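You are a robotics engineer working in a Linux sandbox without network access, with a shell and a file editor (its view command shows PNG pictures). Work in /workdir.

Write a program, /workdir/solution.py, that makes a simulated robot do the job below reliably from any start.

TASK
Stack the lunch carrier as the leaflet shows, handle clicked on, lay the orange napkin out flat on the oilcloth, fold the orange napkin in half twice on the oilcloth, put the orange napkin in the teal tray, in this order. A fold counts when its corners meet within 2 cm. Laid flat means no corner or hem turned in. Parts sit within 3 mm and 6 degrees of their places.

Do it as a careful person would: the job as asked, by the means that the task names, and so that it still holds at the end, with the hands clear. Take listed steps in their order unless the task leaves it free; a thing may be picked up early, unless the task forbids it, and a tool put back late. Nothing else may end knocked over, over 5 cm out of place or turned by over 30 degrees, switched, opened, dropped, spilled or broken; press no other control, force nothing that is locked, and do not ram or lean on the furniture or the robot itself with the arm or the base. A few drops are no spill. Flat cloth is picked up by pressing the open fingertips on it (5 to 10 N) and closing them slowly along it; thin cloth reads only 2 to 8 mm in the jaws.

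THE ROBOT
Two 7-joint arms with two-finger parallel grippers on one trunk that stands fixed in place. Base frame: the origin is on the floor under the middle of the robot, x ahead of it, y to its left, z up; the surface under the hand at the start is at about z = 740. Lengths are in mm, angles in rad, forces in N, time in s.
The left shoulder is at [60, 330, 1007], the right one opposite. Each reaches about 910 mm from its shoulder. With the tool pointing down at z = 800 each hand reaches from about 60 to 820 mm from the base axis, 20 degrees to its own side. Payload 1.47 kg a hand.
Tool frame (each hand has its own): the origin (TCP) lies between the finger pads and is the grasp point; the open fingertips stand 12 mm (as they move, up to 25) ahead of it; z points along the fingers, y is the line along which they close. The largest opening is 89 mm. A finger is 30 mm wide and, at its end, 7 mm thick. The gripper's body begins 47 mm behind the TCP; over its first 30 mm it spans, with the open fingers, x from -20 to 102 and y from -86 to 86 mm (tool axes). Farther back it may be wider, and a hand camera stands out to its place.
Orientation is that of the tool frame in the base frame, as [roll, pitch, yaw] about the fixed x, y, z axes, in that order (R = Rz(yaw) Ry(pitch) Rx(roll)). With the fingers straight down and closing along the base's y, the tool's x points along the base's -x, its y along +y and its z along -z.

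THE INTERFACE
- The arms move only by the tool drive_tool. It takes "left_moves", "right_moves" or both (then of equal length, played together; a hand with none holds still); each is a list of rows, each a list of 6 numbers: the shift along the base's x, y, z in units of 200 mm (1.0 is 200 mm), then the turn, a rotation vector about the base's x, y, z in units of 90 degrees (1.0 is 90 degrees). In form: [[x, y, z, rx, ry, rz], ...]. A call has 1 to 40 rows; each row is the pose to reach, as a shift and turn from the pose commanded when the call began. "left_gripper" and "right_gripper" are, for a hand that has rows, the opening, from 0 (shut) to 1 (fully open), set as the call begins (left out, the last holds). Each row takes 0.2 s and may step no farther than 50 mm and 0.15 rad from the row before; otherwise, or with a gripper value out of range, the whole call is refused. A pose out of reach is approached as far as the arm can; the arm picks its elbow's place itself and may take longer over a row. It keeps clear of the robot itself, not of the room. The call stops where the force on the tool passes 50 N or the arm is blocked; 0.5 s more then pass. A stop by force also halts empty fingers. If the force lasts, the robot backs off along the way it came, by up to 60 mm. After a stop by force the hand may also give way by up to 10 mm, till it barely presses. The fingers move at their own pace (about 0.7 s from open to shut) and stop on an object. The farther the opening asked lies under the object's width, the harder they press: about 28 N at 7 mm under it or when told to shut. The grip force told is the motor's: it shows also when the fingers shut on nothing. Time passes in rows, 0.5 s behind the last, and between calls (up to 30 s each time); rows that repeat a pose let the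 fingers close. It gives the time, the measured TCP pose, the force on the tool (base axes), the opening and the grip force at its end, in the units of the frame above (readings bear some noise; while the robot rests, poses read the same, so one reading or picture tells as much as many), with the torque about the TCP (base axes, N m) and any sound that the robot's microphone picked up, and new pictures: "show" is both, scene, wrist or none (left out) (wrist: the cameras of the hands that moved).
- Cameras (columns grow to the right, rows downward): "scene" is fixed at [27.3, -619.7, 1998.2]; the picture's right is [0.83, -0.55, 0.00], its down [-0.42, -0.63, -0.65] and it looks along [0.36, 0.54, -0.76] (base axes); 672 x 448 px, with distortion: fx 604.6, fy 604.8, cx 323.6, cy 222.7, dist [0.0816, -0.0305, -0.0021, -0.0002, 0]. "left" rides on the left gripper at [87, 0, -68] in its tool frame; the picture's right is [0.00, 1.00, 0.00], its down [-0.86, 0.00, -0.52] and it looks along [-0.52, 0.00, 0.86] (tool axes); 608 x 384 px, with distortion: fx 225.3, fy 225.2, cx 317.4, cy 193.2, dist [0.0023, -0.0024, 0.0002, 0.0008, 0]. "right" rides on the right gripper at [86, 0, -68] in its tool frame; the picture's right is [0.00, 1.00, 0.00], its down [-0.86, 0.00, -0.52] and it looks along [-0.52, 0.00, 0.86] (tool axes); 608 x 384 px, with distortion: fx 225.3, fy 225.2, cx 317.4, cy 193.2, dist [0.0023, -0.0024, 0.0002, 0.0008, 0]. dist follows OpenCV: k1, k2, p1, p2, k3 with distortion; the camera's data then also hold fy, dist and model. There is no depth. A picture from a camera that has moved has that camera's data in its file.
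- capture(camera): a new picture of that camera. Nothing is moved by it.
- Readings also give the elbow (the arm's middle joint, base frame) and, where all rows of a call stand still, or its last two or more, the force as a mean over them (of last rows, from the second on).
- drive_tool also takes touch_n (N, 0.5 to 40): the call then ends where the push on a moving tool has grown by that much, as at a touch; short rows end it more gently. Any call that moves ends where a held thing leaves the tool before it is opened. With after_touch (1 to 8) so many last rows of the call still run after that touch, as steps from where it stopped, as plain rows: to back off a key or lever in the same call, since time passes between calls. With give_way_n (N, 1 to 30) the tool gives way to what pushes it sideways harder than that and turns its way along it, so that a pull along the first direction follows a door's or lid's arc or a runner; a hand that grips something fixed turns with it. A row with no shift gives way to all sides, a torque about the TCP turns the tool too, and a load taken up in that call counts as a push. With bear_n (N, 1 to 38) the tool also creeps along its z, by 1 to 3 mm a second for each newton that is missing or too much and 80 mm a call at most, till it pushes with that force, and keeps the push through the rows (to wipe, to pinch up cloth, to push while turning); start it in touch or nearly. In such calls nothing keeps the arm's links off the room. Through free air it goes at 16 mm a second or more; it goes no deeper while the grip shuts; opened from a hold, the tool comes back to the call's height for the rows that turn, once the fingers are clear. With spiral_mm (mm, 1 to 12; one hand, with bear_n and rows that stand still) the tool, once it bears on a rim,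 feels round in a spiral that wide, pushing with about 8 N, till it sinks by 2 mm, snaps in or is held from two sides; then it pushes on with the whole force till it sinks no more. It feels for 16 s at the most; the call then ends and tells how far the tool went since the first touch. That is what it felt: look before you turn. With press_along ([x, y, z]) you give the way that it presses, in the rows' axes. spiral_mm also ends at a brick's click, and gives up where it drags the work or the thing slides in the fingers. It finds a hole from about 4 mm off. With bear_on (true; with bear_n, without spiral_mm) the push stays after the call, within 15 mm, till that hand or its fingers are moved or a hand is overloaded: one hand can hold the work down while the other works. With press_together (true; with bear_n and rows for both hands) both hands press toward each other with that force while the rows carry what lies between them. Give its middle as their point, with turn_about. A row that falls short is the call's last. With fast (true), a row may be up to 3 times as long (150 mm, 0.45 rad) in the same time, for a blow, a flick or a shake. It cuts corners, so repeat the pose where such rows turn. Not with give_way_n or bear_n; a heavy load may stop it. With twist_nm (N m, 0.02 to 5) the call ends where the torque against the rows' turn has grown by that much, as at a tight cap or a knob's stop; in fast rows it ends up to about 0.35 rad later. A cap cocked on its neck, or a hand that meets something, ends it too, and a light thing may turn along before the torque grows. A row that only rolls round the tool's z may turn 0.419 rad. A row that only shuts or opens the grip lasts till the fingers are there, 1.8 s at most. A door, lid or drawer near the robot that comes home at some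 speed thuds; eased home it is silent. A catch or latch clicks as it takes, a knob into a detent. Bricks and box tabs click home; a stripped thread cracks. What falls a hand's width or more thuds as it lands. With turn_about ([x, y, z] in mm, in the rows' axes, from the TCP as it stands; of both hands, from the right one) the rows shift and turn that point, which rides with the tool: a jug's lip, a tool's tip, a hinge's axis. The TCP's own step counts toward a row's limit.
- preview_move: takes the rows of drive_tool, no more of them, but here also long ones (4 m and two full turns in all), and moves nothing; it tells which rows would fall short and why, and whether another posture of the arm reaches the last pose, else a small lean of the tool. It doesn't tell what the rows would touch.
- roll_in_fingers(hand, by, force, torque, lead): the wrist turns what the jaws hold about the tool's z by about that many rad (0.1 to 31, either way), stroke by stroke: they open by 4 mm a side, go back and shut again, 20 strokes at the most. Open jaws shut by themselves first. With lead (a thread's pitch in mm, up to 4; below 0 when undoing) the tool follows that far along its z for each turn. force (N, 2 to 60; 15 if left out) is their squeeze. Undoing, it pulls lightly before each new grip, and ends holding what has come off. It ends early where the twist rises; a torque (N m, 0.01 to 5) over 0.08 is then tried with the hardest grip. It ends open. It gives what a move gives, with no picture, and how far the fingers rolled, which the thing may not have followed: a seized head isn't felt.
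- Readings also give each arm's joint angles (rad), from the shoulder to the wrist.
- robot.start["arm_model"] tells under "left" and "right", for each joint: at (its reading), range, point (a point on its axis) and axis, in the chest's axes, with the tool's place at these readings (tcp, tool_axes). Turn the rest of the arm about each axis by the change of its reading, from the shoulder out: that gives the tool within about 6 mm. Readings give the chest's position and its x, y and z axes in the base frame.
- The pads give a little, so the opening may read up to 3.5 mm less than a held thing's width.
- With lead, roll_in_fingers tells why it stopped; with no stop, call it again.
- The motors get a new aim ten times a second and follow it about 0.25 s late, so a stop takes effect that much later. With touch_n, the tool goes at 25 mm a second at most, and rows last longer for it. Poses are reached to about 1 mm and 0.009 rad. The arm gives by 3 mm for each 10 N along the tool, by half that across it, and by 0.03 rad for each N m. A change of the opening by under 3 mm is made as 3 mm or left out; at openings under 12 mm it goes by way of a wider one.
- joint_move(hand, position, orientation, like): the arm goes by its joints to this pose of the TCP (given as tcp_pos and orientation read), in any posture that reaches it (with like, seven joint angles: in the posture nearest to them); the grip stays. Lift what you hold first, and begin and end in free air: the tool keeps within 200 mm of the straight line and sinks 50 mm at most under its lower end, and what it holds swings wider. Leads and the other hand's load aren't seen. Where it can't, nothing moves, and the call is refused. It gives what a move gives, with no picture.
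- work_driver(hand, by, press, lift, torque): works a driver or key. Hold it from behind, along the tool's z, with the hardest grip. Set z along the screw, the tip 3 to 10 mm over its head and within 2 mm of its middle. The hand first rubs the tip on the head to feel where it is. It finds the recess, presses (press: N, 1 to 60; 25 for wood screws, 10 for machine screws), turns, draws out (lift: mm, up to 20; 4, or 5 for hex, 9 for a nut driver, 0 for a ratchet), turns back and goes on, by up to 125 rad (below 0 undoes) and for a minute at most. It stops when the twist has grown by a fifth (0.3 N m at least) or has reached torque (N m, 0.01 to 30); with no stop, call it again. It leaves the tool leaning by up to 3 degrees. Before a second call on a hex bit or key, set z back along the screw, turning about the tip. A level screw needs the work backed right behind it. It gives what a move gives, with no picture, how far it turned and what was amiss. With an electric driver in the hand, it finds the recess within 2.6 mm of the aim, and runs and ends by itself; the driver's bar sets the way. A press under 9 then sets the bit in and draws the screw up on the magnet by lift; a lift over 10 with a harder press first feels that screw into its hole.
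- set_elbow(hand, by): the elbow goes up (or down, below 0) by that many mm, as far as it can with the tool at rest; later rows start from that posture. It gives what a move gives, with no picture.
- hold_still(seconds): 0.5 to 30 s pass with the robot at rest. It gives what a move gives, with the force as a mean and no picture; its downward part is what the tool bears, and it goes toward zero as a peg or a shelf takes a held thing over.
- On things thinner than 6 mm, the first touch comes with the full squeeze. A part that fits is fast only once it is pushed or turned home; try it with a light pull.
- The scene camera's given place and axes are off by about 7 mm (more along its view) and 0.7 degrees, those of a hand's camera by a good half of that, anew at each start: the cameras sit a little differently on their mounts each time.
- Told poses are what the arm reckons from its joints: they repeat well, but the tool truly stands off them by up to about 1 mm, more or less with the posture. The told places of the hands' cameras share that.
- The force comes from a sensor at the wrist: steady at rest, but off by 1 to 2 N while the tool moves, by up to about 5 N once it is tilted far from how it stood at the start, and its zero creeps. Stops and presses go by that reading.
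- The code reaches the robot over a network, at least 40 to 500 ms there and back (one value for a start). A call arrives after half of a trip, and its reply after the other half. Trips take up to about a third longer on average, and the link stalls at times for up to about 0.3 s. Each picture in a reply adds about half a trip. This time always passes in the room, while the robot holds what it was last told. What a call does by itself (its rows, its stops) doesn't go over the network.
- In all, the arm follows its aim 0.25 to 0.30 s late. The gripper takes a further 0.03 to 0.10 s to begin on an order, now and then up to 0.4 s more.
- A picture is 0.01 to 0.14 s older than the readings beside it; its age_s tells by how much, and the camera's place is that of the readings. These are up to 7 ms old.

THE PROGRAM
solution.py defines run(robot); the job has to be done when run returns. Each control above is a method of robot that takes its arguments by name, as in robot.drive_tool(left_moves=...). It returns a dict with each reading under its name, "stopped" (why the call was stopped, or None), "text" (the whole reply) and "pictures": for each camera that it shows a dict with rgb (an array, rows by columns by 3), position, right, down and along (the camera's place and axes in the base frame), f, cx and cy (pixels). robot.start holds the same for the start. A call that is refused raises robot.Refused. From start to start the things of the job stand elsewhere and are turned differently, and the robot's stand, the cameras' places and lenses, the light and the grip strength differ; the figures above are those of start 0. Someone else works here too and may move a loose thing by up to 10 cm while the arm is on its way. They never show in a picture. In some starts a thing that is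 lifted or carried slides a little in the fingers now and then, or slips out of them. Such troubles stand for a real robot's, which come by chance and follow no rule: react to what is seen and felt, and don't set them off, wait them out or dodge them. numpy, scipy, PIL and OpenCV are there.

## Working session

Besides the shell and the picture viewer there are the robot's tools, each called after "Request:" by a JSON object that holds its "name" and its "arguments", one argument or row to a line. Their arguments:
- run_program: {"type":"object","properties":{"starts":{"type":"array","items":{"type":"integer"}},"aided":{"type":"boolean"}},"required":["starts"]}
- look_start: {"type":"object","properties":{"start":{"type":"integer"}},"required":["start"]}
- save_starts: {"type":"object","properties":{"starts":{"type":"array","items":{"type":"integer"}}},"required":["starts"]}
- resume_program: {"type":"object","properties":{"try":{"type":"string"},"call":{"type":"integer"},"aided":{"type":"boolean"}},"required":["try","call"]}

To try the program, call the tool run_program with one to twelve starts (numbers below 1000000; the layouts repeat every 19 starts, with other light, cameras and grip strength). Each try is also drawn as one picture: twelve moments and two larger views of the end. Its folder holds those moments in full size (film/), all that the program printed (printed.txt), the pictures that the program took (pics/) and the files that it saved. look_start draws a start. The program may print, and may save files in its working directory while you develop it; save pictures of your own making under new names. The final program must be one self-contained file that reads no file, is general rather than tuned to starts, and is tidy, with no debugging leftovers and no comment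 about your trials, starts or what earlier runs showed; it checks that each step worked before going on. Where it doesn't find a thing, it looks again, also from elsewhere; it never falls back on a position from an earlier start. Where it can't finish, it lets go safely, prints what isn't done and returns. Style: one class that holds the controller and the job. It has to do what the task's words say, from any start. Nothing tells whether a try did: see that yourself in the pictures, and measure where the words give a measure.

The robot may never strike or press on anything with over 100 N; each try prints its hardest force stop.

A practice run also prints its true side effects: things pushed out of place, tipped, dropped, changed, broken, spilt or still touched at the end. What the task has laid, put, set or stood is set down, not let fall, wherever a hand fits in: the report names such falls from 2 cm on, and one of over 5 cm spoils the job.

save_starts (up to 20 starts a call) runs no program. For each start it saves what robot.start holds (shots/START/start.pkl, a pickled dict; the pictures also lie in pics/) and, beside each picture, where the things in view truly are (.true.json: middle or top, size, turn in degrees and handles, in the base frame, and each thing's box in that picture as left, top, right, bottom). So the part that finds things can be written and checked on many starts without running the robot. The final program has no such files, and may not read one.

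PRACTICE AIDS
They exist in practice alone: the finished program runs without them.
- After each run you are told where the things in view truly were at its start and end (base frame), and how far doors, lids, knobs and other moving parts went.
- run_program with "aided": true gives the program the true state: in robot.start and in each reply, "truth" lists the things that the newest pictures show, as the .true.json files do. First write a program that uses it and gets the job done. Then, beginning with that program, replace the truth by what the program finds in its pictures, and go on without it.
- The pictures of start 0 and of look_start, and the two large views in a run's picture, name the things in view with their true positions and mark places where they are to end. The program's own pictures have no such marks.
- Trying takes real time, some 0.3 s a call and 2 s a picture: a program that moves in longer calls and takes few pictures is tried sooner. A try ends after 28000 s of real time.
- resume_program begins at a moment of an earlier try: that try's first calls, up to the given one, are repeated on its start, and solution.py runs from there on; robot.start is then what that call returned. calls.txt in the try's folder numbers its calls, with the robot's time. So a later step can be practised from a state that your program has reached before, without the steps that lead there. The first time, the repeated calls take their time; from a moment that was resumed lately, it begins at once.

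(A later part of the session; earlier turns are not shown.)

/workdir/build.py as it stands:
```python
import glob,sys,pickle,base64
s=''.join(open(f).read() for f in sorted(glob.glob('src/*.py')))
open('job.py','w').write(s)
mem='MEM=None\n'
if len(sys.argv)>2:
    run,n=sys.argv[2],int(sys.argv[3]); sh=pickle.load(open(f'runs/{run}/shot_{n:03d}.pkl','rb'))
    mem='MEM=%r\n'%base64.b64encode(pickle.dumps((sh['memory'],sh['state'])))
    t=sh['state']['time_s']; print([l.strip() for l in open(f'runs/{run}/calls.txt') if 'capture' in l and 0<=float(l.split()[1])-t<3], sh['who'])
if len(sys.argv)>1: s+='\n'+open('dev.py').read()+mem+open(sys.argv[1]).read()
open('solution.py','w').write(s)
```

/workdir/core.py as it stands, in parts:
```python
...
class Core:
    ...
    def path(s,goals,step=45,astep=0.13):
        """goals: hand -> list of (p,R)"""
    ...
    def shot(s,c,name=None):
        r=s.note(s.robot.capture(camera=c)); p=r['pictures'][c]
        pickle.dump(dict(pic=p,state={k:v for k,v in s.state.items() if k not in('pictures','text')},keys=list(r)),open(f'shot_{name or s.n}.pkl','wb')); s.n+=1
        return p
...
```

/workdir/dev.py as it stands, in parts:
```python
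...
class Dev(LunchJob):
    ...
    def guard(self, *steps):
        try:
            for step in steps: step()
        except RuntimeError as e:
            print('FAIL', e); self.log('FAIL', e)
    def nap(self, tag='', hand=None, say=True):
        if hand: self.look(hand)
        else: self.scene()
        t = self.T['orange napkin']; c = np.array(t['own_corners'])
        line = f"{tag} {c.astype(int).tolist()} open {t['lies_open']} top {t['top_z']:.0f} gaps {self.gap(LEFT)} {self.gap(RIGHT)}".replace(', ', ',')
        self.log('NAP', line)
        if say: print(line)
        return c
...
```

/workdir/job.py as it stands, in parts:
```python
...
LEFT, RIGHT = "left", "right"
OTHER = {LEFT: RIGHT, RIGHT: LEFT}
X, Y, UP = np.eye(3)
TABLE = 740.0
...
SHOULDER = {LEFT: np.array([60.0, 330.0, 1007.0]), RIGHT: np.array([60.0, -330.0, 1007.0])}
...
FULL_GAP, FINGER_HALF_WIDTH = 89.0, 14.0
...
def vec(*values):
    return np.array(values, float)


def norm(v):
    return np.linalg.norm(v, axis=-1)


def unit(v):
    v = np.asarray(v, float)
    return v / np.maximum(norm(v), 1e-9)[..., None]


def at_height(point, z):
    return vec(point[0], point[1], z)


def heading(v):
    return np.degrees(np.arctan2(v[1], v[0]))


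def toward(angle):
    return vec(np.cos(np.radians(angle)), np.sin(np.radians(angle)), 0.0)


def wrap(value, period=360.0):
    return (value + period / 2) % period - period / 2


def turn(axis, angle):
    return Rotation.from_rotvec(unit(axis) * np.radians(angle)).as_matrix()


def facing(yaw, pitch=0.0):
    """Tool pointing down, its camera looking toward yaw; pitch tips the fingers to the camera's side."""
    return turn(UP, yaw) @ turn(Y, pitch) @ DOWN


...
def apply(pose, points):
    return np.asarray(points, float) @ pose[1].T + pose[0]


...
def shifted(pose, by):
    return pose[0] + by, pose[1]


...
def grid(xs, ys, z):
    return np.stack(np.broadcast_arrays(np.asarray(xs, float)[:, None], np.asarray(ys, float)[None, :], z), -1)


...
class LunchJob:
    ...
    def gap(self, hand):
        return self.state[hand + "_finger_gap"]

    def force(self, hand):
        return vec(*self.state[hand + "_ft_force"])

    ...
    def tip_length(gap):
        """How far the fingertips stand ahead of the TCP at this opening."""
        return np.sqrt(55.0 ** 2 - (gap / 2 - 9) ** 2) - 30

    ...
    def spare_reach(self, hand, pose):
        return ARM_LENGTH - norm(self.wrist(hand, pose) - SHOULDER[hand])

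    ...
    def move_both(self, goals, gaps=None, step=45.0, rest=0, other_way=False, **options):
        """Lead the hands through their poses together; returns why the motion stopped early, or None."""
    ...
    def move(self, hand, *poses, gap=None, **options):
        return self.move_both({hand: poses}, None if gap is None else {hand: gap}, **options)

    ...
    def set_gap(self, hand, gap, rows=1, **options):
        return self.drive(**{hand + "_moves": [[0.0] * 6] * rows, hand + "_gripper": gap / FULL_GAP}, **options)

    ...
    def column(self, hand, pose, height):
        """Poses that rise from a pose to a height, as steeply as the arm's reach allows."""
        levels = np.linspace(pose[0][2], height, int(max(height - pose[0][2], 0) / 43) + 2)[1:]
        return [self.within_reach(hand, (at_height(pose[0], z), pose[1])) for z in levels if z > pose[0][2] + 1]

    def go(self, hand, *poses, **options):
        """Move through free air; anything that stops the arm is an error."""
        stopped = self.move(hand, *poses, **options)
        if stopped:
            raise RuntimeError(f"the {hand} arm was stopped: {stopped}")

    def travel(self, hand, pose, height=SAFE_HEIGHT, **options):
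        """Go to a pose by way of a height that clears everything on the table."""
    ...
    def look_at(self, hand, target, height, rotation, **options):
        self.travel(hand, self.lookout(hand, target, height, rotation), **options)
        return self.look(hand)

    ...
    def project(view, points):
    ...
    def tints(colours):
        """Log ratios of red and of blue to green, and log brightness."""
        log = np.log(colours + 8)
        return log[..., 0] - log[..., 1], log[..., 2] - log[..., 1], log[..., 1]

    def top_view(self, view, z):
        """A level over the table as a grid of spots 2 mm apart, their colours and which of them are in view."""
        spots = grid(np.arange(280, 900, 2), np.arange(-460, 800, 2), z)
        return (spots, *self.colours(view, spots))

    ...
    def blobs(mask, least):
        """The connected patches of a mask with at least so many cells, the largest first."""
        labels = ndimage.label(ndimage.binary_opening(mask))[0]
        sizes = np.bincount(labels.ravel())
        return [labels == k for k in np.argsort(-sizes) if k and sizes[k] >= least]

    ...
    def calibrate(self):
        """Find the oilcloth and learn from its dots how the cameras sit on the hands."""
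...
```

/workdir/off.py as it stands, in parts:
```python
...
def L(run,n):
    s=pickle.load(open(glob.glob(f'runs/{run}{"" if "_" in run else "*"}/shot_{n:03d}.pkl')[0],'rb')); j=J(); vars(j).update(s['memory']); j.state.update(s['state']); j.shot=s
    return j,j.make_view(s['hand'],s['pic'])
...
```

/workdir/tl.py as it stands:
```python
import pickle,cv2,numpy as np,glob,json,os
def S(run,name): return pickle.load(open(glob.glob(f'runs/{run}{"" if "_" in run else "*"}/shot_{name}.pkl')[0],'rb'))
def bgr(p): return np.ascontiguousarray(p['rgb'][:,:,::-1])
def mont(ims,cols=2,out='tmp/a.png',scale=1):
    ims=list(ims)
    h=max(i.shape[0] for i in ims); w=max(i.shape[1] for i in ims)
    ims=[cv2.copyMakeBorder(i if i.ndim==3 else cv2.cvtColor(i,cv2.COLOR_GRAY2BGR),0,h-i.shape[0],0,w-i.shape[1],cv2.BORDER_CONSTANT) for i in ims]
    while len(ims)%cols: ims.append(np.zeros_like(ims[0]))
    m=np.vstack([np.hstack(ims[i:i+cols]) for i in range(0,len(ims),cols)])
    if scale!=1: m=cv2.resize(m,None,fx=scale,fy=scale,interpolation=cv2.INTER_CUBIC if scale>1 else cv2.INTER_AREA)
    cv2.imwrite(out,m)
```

View /workdir/tmp/a.png

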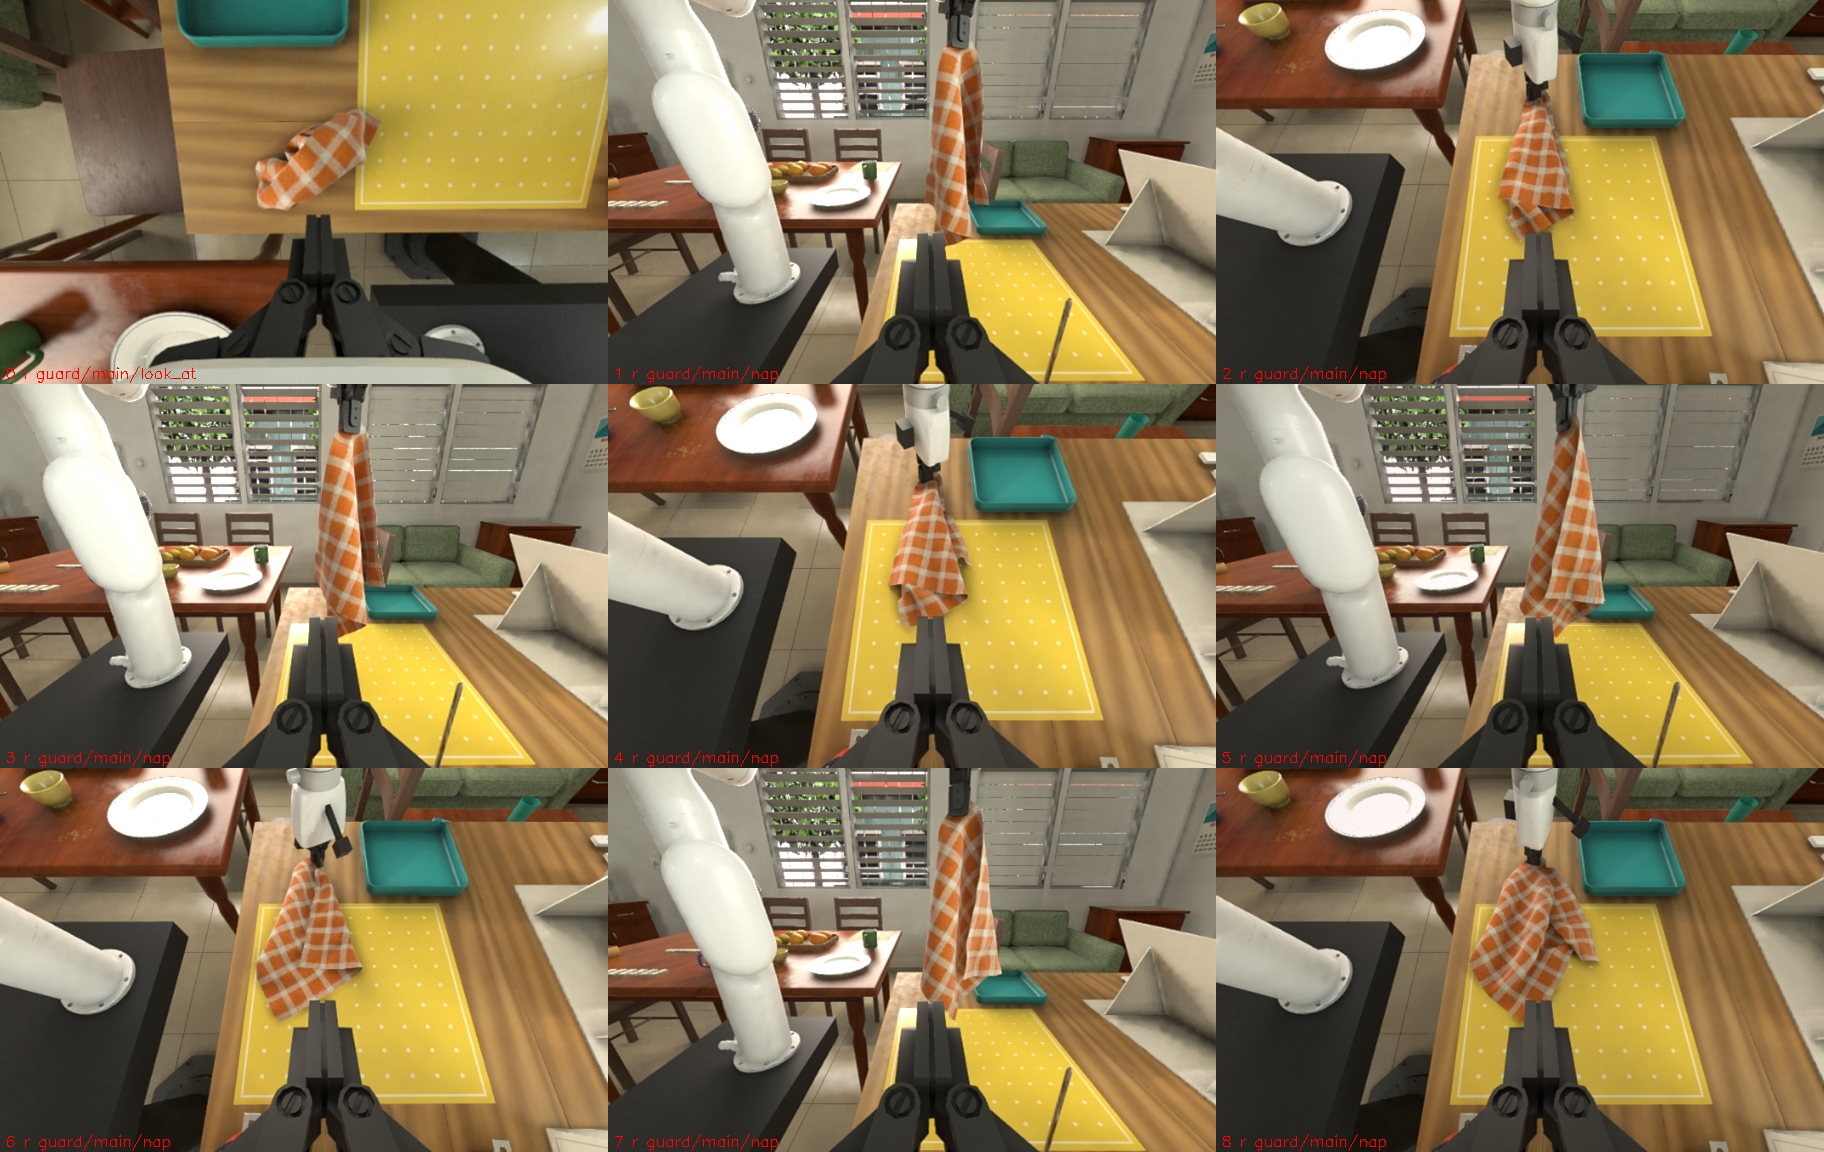

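```bash
cd /workdir && cat src/40_parts.py | sed -n 95,195p; python3 - <<'E'
import json,numpy as np
for s in range(19):
    d=json.load(open(f'shots/{s}/pics/000_scene.true.json')); d=d if isinstance(d,list) else d.get('things',d)
    T={t['name']:t for t in d}
    o=T['oilcloth']; c=T['lunch carrier']; n=T['orange napkin']; t=T['lunch tray']
    print(s,o['top'][:2],o['yaw'],'car',c['centre'][0]-o['top'][0],c['centre'][1]-o['top'][1],c['yaw'],'tray',t['top'][:2],t['yaw'],'nap',n['centre'],n['lies_open'])
E
```

```text
        if self.edge_hits(view, pose, shape(self.carrier_edges()[0], body_height=whole.body_height), 1).weight.sum() < 30:
            return None
        sides = [pose, (pose[0], pose[1] @ turn(UP, 180))]
        marks = [self.socket_mark(view, side, whole.body_height) for side in sides]
        if CARRIER in self.parts or max(marks) > 0.25:
            return sides[int(marks[1] > marks[0] + 0.25)]
        return None

    def strips(self, view, z, matches, length):
        """Middle and heading of each narrow patch of about this length whose tints match."""
        spots, colours, seen = self.top_view(view, z)
        red, blue, _ = self.tints(colours)
        wood = seen & (red > 0.08) & (red < 0.36) & (blue > -0.62) & (blue < -0.28)
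        if not wood.any():
            return
        for blob in self.blobs(matches(red - np.median(red[wood]), blue - np.median(blue[wood])) & seen, length):
            points = spots[blob] - spots[blob].mean(0)
            along, across = np.linalg.svd(points, full_matrices=False)[2][:2]
            ends = np.percentile(points @ along, (0, 100))
            if 0.9 < np.ptp(ends) / length < 1.25 and np.ptp(points @ across) < 40:
                yield spots[blob].mean(0) + along * ends.mean(), heading(along)

    def spot_handle(self, view):
        """The handle, standing on its caps or lying on either side."""
        def reddish(red, blue):
            return (red > 0.06) & (red < 0.42) & (red + blue > 0.12)

        for middle, yaw in self.strips(view, TABLE + 18, reddish, 154):
            options = []
            for roll, height in ((0, 22), (90, 9), (-90, 9)):
                rotation = turn(UP, yaw) @ turn(X, roll)
                pose = at_height(middle, TABLE + height) - 22 * rotation[:, 2], rotation
                pose = self.fit_shape([view], pose, BAR, self.lying(pose), (8, 5, 3, 2))
                caps = self.colours(view, apply(pose, box_corners((-71, -65, 65, 71), [0], (4, 7, 10))) + 5 * UP)
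                red, blue, _ = self.tints(caps[0])
                shine = np.mean((red < 0.15) & (blue > -0.3) & caps[1]) if roll else 0.45
                if self.support([view], pose, BAR, 1.5) > 0.55:
                    options.append((shine, roll, pose))
            if options:
                return max(options)[2]
        return None

    def spot_spoon(self, view):
        for middle, yaw in self.strips(view, TABLE + 6, lambda red, blue: (red < -0.4) & (blue < 0.1), 86):
            for along in (toward(yaw), -toward(yaw)):
                pose = at_height(middle - 43 * along, TABLE + 6), axes(along, np.cross(UP, along))
                bowl, seen = self.colours(view, apply(pose, box_corners((-9, 9), [0], (116, 128, 140))))
                red, blue, _ = self.tints(bowl)
                if np.mean((abs(red) < 0.15) & (blue > -0.3) & seen) > 0.6:
                    return self.fit_shape([view], pose, SHAPES[SPOON], self.lying(pose))
        return None

    @staticmethod
    def lying(pose):
        """How far a part that rests on the table in this pose may be off, along and about its own axes."""
        upright = abs(pose[1][2]) > 0.7
        return np.r_[np.where(upright, 0.3, 20), np.where(upright, 10, 0.02)]

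    def socket_mark(self, view, pose, body_height):
        """How clearly the socket's dark mouth shows where a pose of the carrier has it."""
        hits = self.edge_hits(view, pose, shape(SOCKET.edges, body_height=body_height), 1.5)
        return np.quantile(hits.weight, 0.3)

    def spot(self, name, view):
        """Look for a part anywhere in a picture and note its pose; returns whether it was found."""
        finders = {CARRIER: self.spot_carrier, LID: self.spot_lid, HANDLE: self.spot_handle, SPOON: self.spot_spoon}
        pose = finders[name](view) if name in finders else self.spot_pot(view, name)
        if pose:
            self.parts[name] = self.fit_shape([view], pose, self.shape_of(name), self.lying(pose), (3, 2, 1.5))
        return bool(pose)

    def track(self, name, view, least=0.58):
        """Refine a part's pose from a picture; returns whether it is still about where it was."""
        view, outline = self.past_load(view), self.shape_of(name)
        pose = self.fit_shape([view], self.parts[name], outline, np.minimum(self.lying(self.parts[name]), 2))
        there = self.support([view], pose, outline) > least
        if there:
            self.parts[name] = pose
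        return there

    def notice(self, name, view):
        """Note a part's new place if a picture happens to show that it has been moved."""
        known = self.parts[name]
        if self.spot(name, view) and norm(self.parts[name][0] - known[0]) < 5:
            self.parts[name] = known

    def glance(self, name, hand, places):
        """Look for a part at each (x, y, yaw of the camera) till it is found; returns whether it was."""
        self.clear_for(hand)
        return any(self.spot(name, self.look_at(hand, vec(x, y, TABLE), 1040, facing(yaw, 20), gap=0))
                   for x, y, yaw in places)

    def around(self, name):
        """Places to look at so that a part shows beside the fingers, from several sides."""
        return [(*(self.parts[name][0] + 60 * toward(yaw))[:2], yaw) for yaw in (180, 120, 240)]

    def search(self, name, hand=RIGHT):
        """Look for a part where it was last seen, then all over the table."""
        if not self.glance(name, hand, (self.around(name) if name in self.parts else []) + SEARCH_VIEWS):
            raise RuntimeError(f"the {name} wasn't found")

0 [540.0, 270.0] -90.0 car 7.0 -249.0 -1.0 tray [690.0, 590.0] -90.0 nap [507.0, 633.0, 763.0] 0.21
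1 [540.0, 320.0] -90.0 car 5.0 -291.0 -93.0 tray [690.0, 640.0] -90.0 nap [426.0, 572.0, 770.0] 0.16
2 [540.0, 320.0] -90.0 car 4.0 -285.0 -94.0 tray [690.0, 640.0] -90.0 nap [401.0, 645.0, 765.0] 0.18
3 [540.0, 320.0] -90.0 car 13.0 -294.0 -94.0 tray [690.0, 640.0] -90.0 nap [420.0, 675.0, 764.0] 0.2
4 [540.0, 320.0] -90.0 car 7.0 -289.0 -96.0 tray [690.0, 640.0] -90.0 nap [486.0, 619.0, 764.0] 0.2
5 [540.0, 320.0] -90.0 car 8.0 -300.0 -90.0 tray [690.0, 640.0] -90.0 nap [444.0, 621.0, 766.0] 0.17
6 [540.0, 270.0] -90.0 car 8.0 -283.0 -88.0 tray [690.0, 590.0] -90.0 nap [472.0, 577.0, 762.0] 0.2
7 [540.0, 220.0] -90.0 car 8.0 -300.0 -90.0 tray [690.0, 540.0] -90.0 nap [466.0, 505.0, 767.0] 0.19
8 [590.0, 220.0] -90.0 car 8.0 -300.0 -90.0 tray [740.0, 540.0] -90.0 nap [519.0, 525.0, 762.0] 0.18
9 [540.0, 320.0] -90.0 car 8.0 -271.0 -85.0 tray [690.0, 640.0] -90.0 nap [473.0, 607.0, 763.0] 0.2
10 [540.0, 320.0] -90.0 car 16.0 -294.0 -88.0 tray [690.0, 640.0] -90.0 nap [492.0, 638.0, 766.0] 0.18
11 [540.0, 220.0] -90.0 car 8.0 -258.0 -93.0 tray [690.0, 540.0] -90.0 nap [438.0, 539.0, 763.0] 0.19
12 [540.0, 320.0] -90.0 car 11.0 -297.0 91.0 tray [690.0, 640.0] -90.0 nap [457.0, 603.0, 759.0] 0.21
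13 [540.0, 270.0] -90.0 car 9.0 -266.0 -94.0 tray [690.0, 590.0] -90.0 nap [442.0, 609.0, 764.0] 0.19
14 [540.0, 320.0] -90.0 car 4.0 -284.0 -88.0 tray [690.0, 640.0] -90.0 nap [479.0, 633.0, 758.0] 0.24
15 [540.0, 220.0] -90.0 car 8.0 -300.0 -90.0 tray [690.0, 540.0] -90.0 nap [480.0, 498.0, 765.0] 0.18
16 [540.0, 220.0] -90.0 car 15.0 -224.0 92.0 tray [690.0, 540.0] -90.0 nap [445.0, 478.0, 768.0] 0.18
17 [540.0, 270.0] -90.0 car 8.0 -300.0 -90.0 tray [690.0, 590.0] -90.0 nap [491.0, 612.0, 763.0] 0.25
18 [540.0, 320.0] -90.0 car 13.0 -285.0 -86.0 tray [690.0, 640.0] -90.0 nap [471.0, 622.0, 762.0] 0.2
```

```bash
cd /workdir && python3 - <<'E'
from off import *
import matplotlib; matplotlib.use('Agg')
E
python3 - <<'E'
import sys; sys.path.insert(0,'/workdir')
from off import *
ims=[]
for r in (0,1,7,13):
    j,v=L(f'016_start{r}',0)
    im=bgr(j.shot['pic'])
    c=np.array(j.T['orange napkin']['centre']); u=j.project(v,c).astype(int)
    im=cv2.copyMakeBorder(im,200,200,200,200,0)[u[1]+200-80:u[1]+200+80,u[0]+200-110:u[0]+200+110]
    ims.append(cv2.resize(im,None,fx=3,fy=3,interpolation=cv2.INTER_CUBIC))
mont(ims,2)
E
```

```text
Traceback (most recent call last):
  File "<stdin>", line 2, in <module>
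ModuleNotFoundError: No module named 'matplotlib'
```

View /workdir/tmp/a.png

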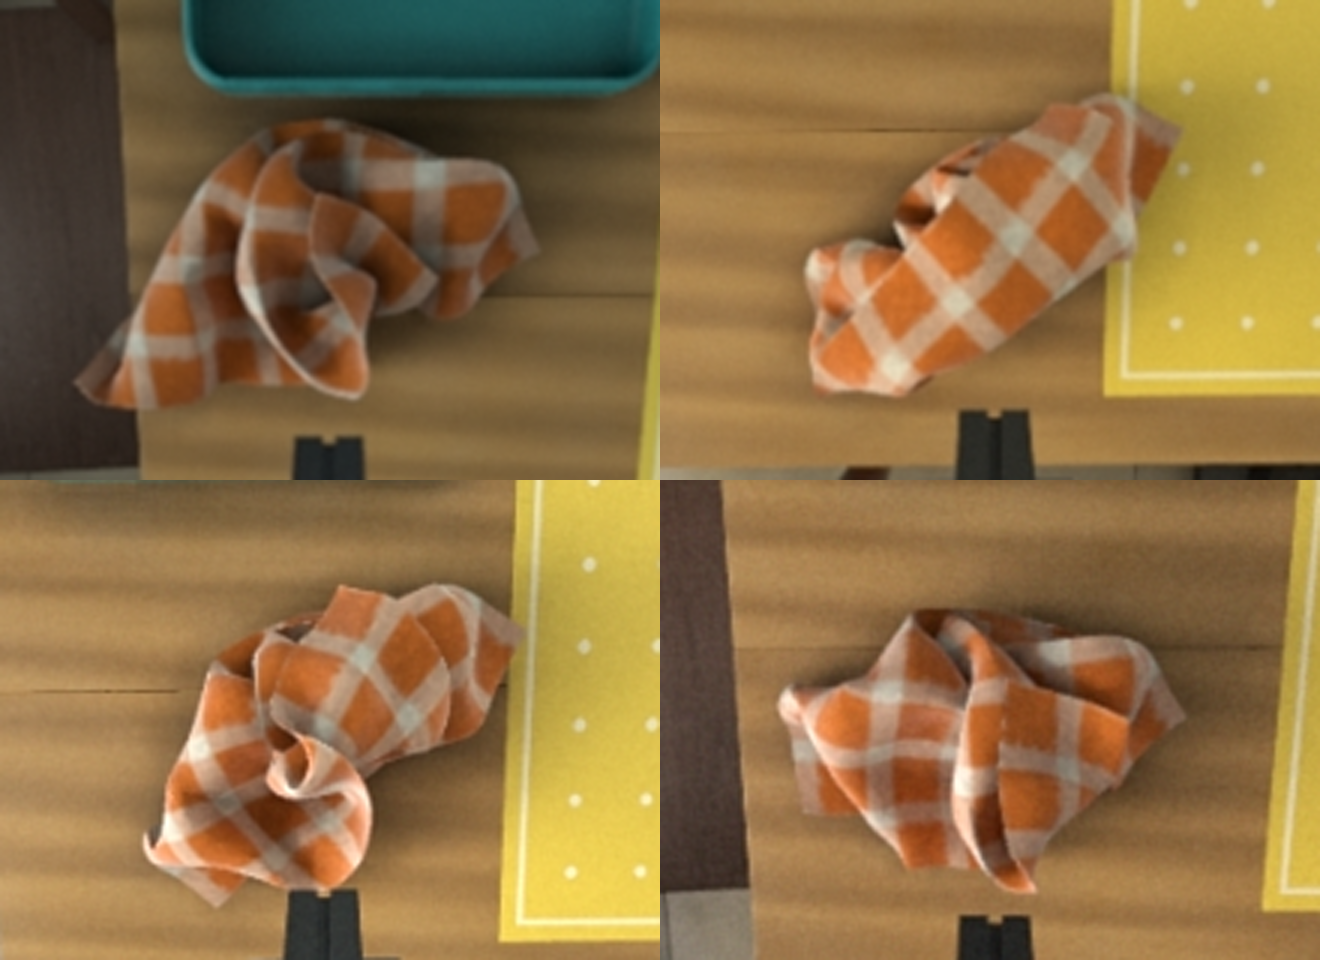

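```bash
cd /workdir && cat > t1.py <<'E'
from off import *
ims=[];sc=[]
for r in (0,1,7,13):
    j,v=L(f'016_start{r}',0)
    spots,col,seen=j.top_view(v,TABLE)
    red,blue,light=j.tints(col)
    s=blue+1.2*red
    sl=np.s_[0:200,400:630]
    a=col[sl][::-1,::-1,::-1].clip(0,255).astype(np.uint8)
    b=cv2.applyColorMap(((s[sl][::-1,::-1]+0.6)/0.9*255).clip(0,255).astype(np.uint8),cv2.COLORMAP_JET)
    P=np.zeros((200,230,3),np.uint8)
    for x,y,c in zip(red[sl].ravel(),blue[sl].ravel(),col[sl].reshape(-1,3)):
        u,w=int((x+0.3)*170),int((0.2-y)*130)
        if 0<=u<230 and 0<=w<200: P[w,u]=c[::-1]
    ims+=[a,b,P]
mont(ims,6,scale=1.35)
E
python3 t1.py
```

```text
(no output)
```

View /workdir/tmp/a.png

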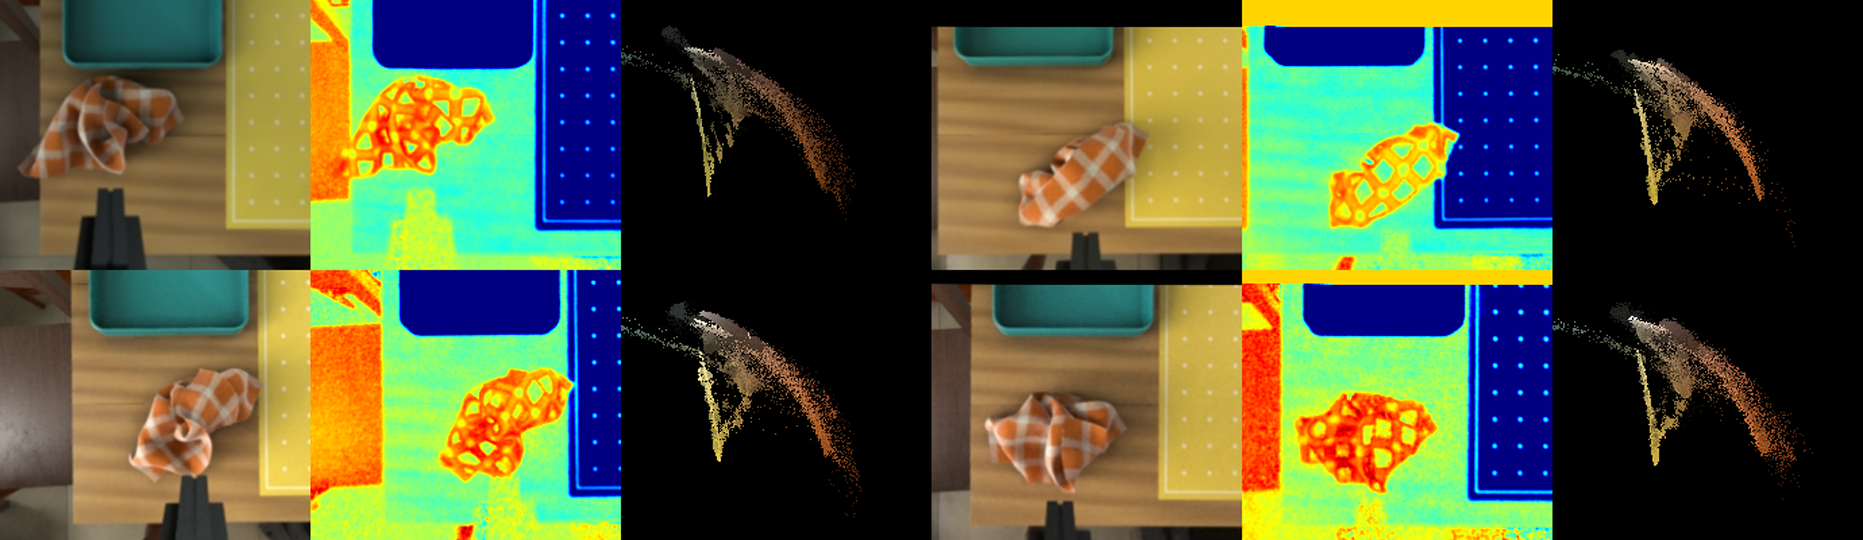

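```bash
cd /workdir && cat > src/60_cloth.py <<'E'

    # ---------------------------------------------------------------- seeing the napkin

    def cloth_in(self, view, z=TABLE + 2):
        """The napkin in a picture, as its outline on a level and more; None if it isn't there."""
        spots, colours, seen = self.top_view(view, z)
        red, blue, light = self.tints(colours)
        seen &= spots[..., 0] > 296
        plaid = 0.39 * np.exp(red) + 0.61 * np.exp(blue)
        wood = seen & (red > 0.08) & (red < 0.36) & (blue > -0.62) & (blue < -0.28)
        plaid -= np.median(plaid[wood]) if wood.any() else 0.87
        orange = ndimage.binary_opening(seen & (plaid > 0.03) & (plaid < 0.3) & (red > 0.45) & (blue < -0.4))
        near = ndimage.distance_transform_edt(~orange) < 13
        mask = ndimage.binary_opening(seen & near & (orange | (plaid > 0.06)), np.ones((3, 3)))
        for blob in self.blobs(ndimage.binary_fill_holes(ndimage.binary_closing(mask)), 1000):
            if 0.2 < orange[blob].mean() < 0.8:
                border = max(cv2.findContours(blob.astype(np.uint8), cv2.RETR_EXTERNAL, cv2.CHAIN_APPROX_NONE)[0], key=len)
                return SimpleNamespace(spots=spots, mask=blob, seen=seen, outline=spots[border[:, 0, 1], border[:, 0, 0]])
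        return None

    @staticmethod
    def bends(cloth, reach=36):
        """For each point of the outline: the angle that the cloth fills there, and the way into it."""
        offsets = grid(*[np.arange(-reach, reach + 1, 2)] * 2, 0)
        disc = (norm(offsets) <= reach) & (norm(offsets) > reach / 3)
        cells = tuple(np.round((cloth.outline - cloth.spots[0, 0]) / 2).astype(int).T[:2])
        sums = [cv2.filter2D(cloth.mask.astype(np.float32), -1, disc * weight, borderType=cv2.BORDER_CONSTANT)[cells]
                for weight in (360 / disc.sum(), *np.moveaxis(offsets, -1, 0))]
        return sums[0], unit(np.column_stack(sums[1:]))

    # ---------------------------------------------------------------- handling cloth

    def fingertips(self, point, rotation, gap=0):
        """The tool pose that has the lowest edge of the fingertips at a point."""
        edge = -FINGER_HALF_WIDTH * np.clip(4 * rotation[2, 0], -1, 1)
        return point - rotation @ (edge, 0, self.tip_length(gap)), rotation

    def tips(self, hand):
        return apply(self.pose(hand), self.tip_length(self.gap(hand)) * UP)

    def reaching(self, hand, point, yaw, axis=None):
        """The pose with the shut fingertips at a point, leaning toward the shoulder no more than the reach needs."""
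        outward = np.cross(point - SHOULDER[hand], UP)
        axis = outward if axis is None else axis * np.sign(axis @ outward)
        for lean in range(0, 70, 2):
            rotation = turn(axis, lean) @ facing(yaw)
            pose = point - self.tip_length(0) * rotation[:, 2], rotation
            if self.spare_reach(hand, pose) > 14:
                break
        return pose

    def pinch(self, hand, point, rotation, gap=40, force=6):
        """Press the open fingertips on the cloth and close them along it."""
        self.go(hand, self.fingertips(point + 14 * UP, rotation, gap), gap=gap, step=30)
        self.move(hand, self.fingertips(at_height(point, TABLE - 6), rotation, gap), touch_n=3, step=10)
        for opening in (gap, *(g for g in (42, 30, 20, 12, 0) if g < gap - 5)):
            self.set_gap(hand, opening, 3 if opening == gap else 2, bear_n=force, press_along=[0, 0, -1])

    def carry(self, paths, yaws, **options):
        """Lead the fingertips of one hand or both through points."""
        stopped = self.move_both({hand: [self.reaching(hand, point, yaws[hand]) for point in path]
                                  for hand, path in paths.items()}, **options)
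        if stopped:
            raise RuntimeError(f"the napkin couldn't be carried: {stopped}")
E
cat > t1.py <<'E'
from off import *
ims=[]
def show(j,v,c=None,x=(280,800),y=(0,800)):
    spots,col,seen=j.top_view(v,TABLE+2)
    a=np.ascontiguousarray(col[...,::-1].clip(0,255).astype(np.uint8))
    c=j.cloth_in(v)
    if c:
        for p in c.outline[::2]: a[int((p[0]-280)/2),int((p[1]+460)/2)]=(255,0,0)
    return np.ascontiguousarray(a[(x[0]-280)//2:(x[1]-280)//2,(y[0]+460)//2:(y[1]+460)//2][::-1,::-1])
if __name__=='__main__':
  for r in (0,1,7,13):
    for n in (0,4,8):
        j,v=L(f'016_start{r}',n); ims.append(show(j,v))
  mont(ims,3,scale=1.2)
E
python3 t1.py
```

```text
(no output)
```

View /workdir/tmp/a.png

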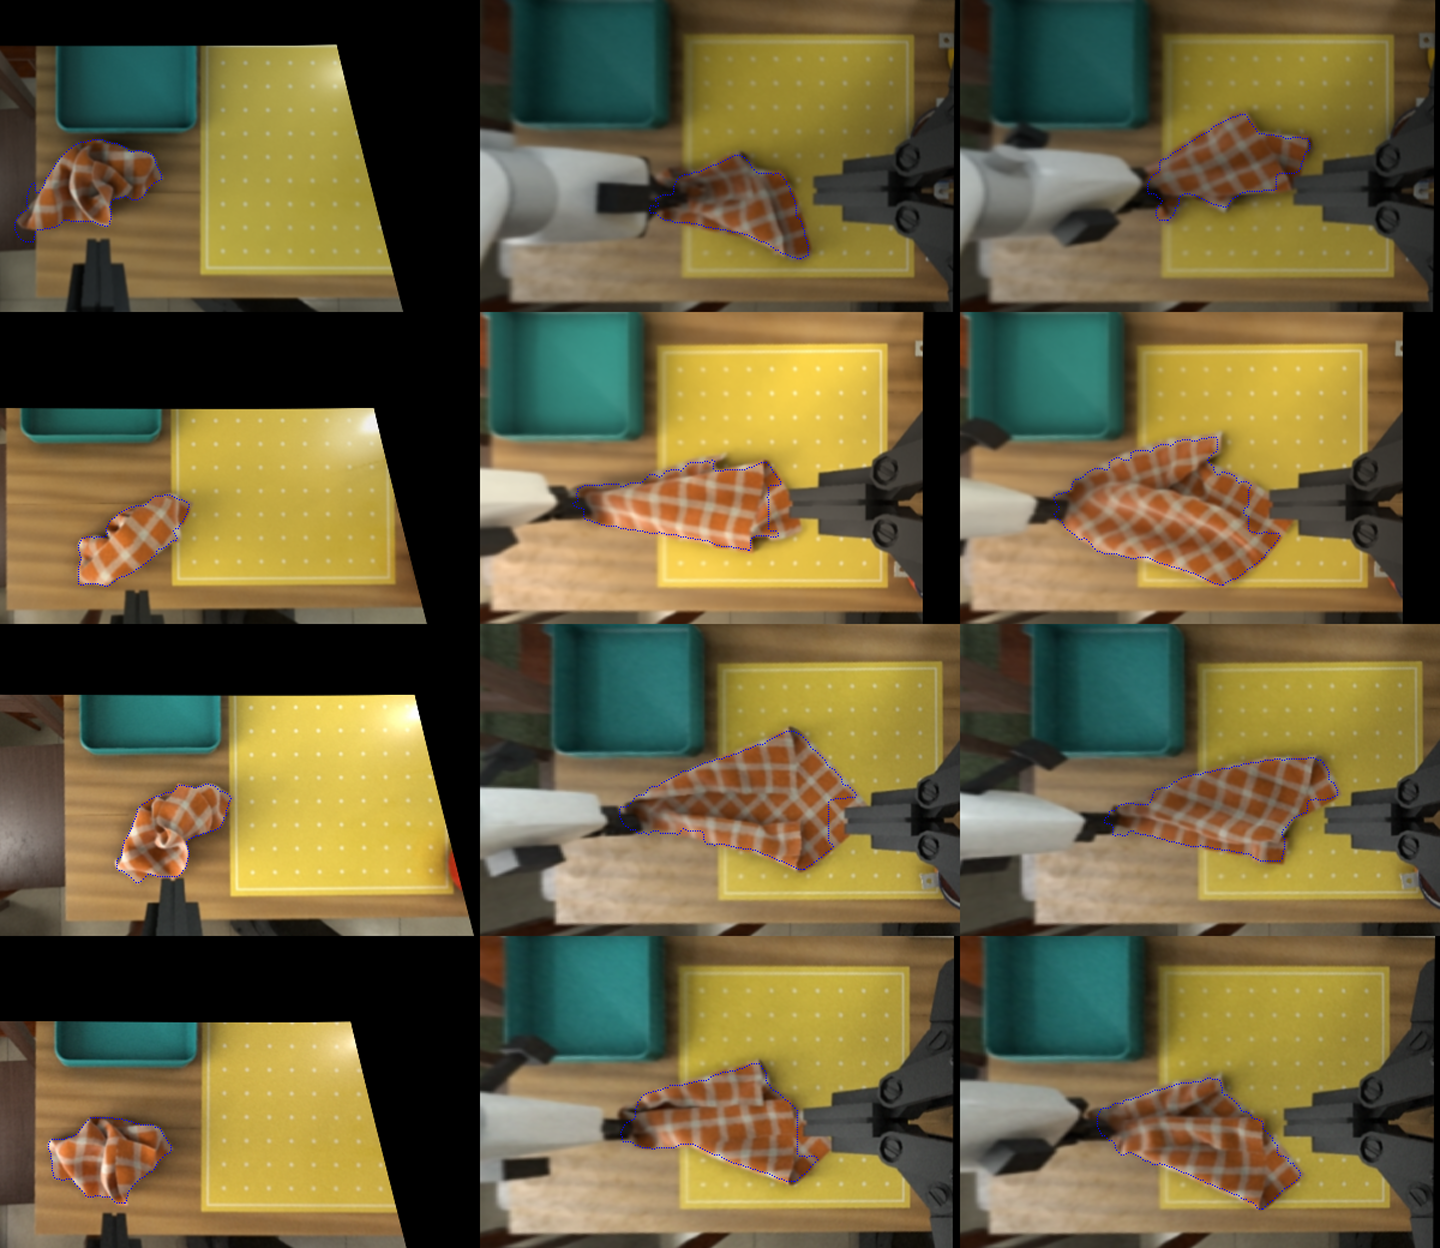

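```bash
cd /workdir && cat > exp.py <<'E'

def run(robot):
    j=Dev(robot)
    def survey(target,tag):
        v=j.look_at(LEFT,at_height(target,TABLE)-95*X,1075,facing(180,17),gap=0)
        j.nap(tag); return j.cloth_in(v)
    def grab(hand,tip,into,yaw):
        p=at_height(tip+24*unit(into),TABLE)
        R=j.reaching(hand,p,yaw,axis=toward(yaw+90))[1]
        j.travel(hand,j.fingertips(p+70*UP,R,40),900,gap=40); j.pinch(hand,p,R)
        print('grab',hand,p[:2],'yaw %.0f'%yaw,'gap',j.gap(hand))
    def release(hand):
        j.set_gap(hand,60,2); j.go(hand,*j.column(hand,j.pose(hand),850))
    def single(hand,end,az,yaw):
        w=toward(az); here=j.tips(hand)
        start=end-480*w+420*UP
        j.carry({hand:[at_height(here,900),at_height((here+start)/2,1150),start]},{hand:yaw},rest=4)
        j.carry({hand:[start+60*w-25*UP,end-30*w+25*UP,end+15*UP]},{hand:yaw},step=30,rest=1)
    def pair(yaws,tag):
        O=j.oilcloth[0]; d=norm(j.tips(LEFT)-j.tips(RIGHT))-15; d=min(d,235)
        mid=(j.tips(LEFT)+j.tips(RIGHT))/2
        up={h:at_height(j.tips(h),900) for h in OTHER}
        st=O+vec(150,10,300)
        side={LEFT:Y,RIGHT:-Y}
        j.carry({h:[up[h],at_height((mid+st)/2,1050)+side[h]*d/2,st+side[h]*d/2] for h in OTHER},yaws,rest=2)
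        s=j.move(LEFT,shifted(j.pose(LEFT),70*Y),touch_n=3,step=3)
        d=norm(j.tips(LEFT)-j.tips(RIGHT)); print('stretch %.0f'%d,j.force(LEFT),j.force(RIGHT),bool(s))
        d-=6
        j.nap(tag+' hang')
        end=O+vec(-165,10,0)
        j.carry({h:[p+side[h]*d/2 for p in (st,st+vec(-50,0,-30),end+vec(25,0,25),end+8*UP)] for h in OTHER},yaws,step=25,rest=1)
    def main():
        j.calibrate(); O=j.oilcloth[0]
        j.travel(RIGHT,(vec(380,-250,1030),facing(270)))
        c=survey(O+vec(-80,310,0),'heap'); ang,into=j.bends(c)
        k=np.argmin(ang+(c.outline[:,1]-c.outline[:,1].min())*0.3)
        yaw=180+wrap(heading(into[k])+90-180,180)
        grab(LEFT,c.outline[k],into[k],yaw)
        end=O+vec(-50,230,0)
        single(LEFT,end,70,160); release(LEFT)
        c=survey(end-200*toward(70),'lay1'); ang,into=j.bends(c)
        k=np.argmax(norm(c.outline-end)-0.3*ang); print('tip angle %.0f'%ang[k])
        j.travel(LEFT,(vec(420,560,1050),facing(180)))
        grab(RIGHT,c.outline[k],into[k],heading(into[k])+270)
        single(RIGHT,at_height(SHOULDER[RIGHT],TABLE)+410*toward(55),235,325)
        last=None
        for n in range(3):
            C=j.tips(RIGHT)-20*toward(55)
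            c=survey(C+vec(170,150,0),f'lay{n+2}'); ang,into=j.bends(c)
            r=norm((c.outline-C)[:,:2]); cost=ang+2*np.maximum(abs(r-285)-20,0)
            if last is not None: cost+=100*(norm(c.outline-last)<90)
            area=c.mask.sum()*4/9e4
            k=np.argmin(cost); print('area %.2f'%area,'pick',c.outline[k][:2],'r %.0f ang %.0f'%(r[k],ang[k]))
            if area>0.88: break
            yaw=180+wrap(heading(into[k])+90-180,180)
            grab(LEFT,c.outline[k],into[k],yaw)
            pair({LEFT:yaw if n==9 else 180+45,RIGHT:315},f'pair{n}')
            last=j.tips(LEFT); release(LEFT)
        release(RIGHT); j.travel(RIGHT,(vec(380,-150,1030),facing(270)))
        survey(O,'end')
    j.guard(main)
E
python3 build.py exp.py
```

```text
(no output)
```

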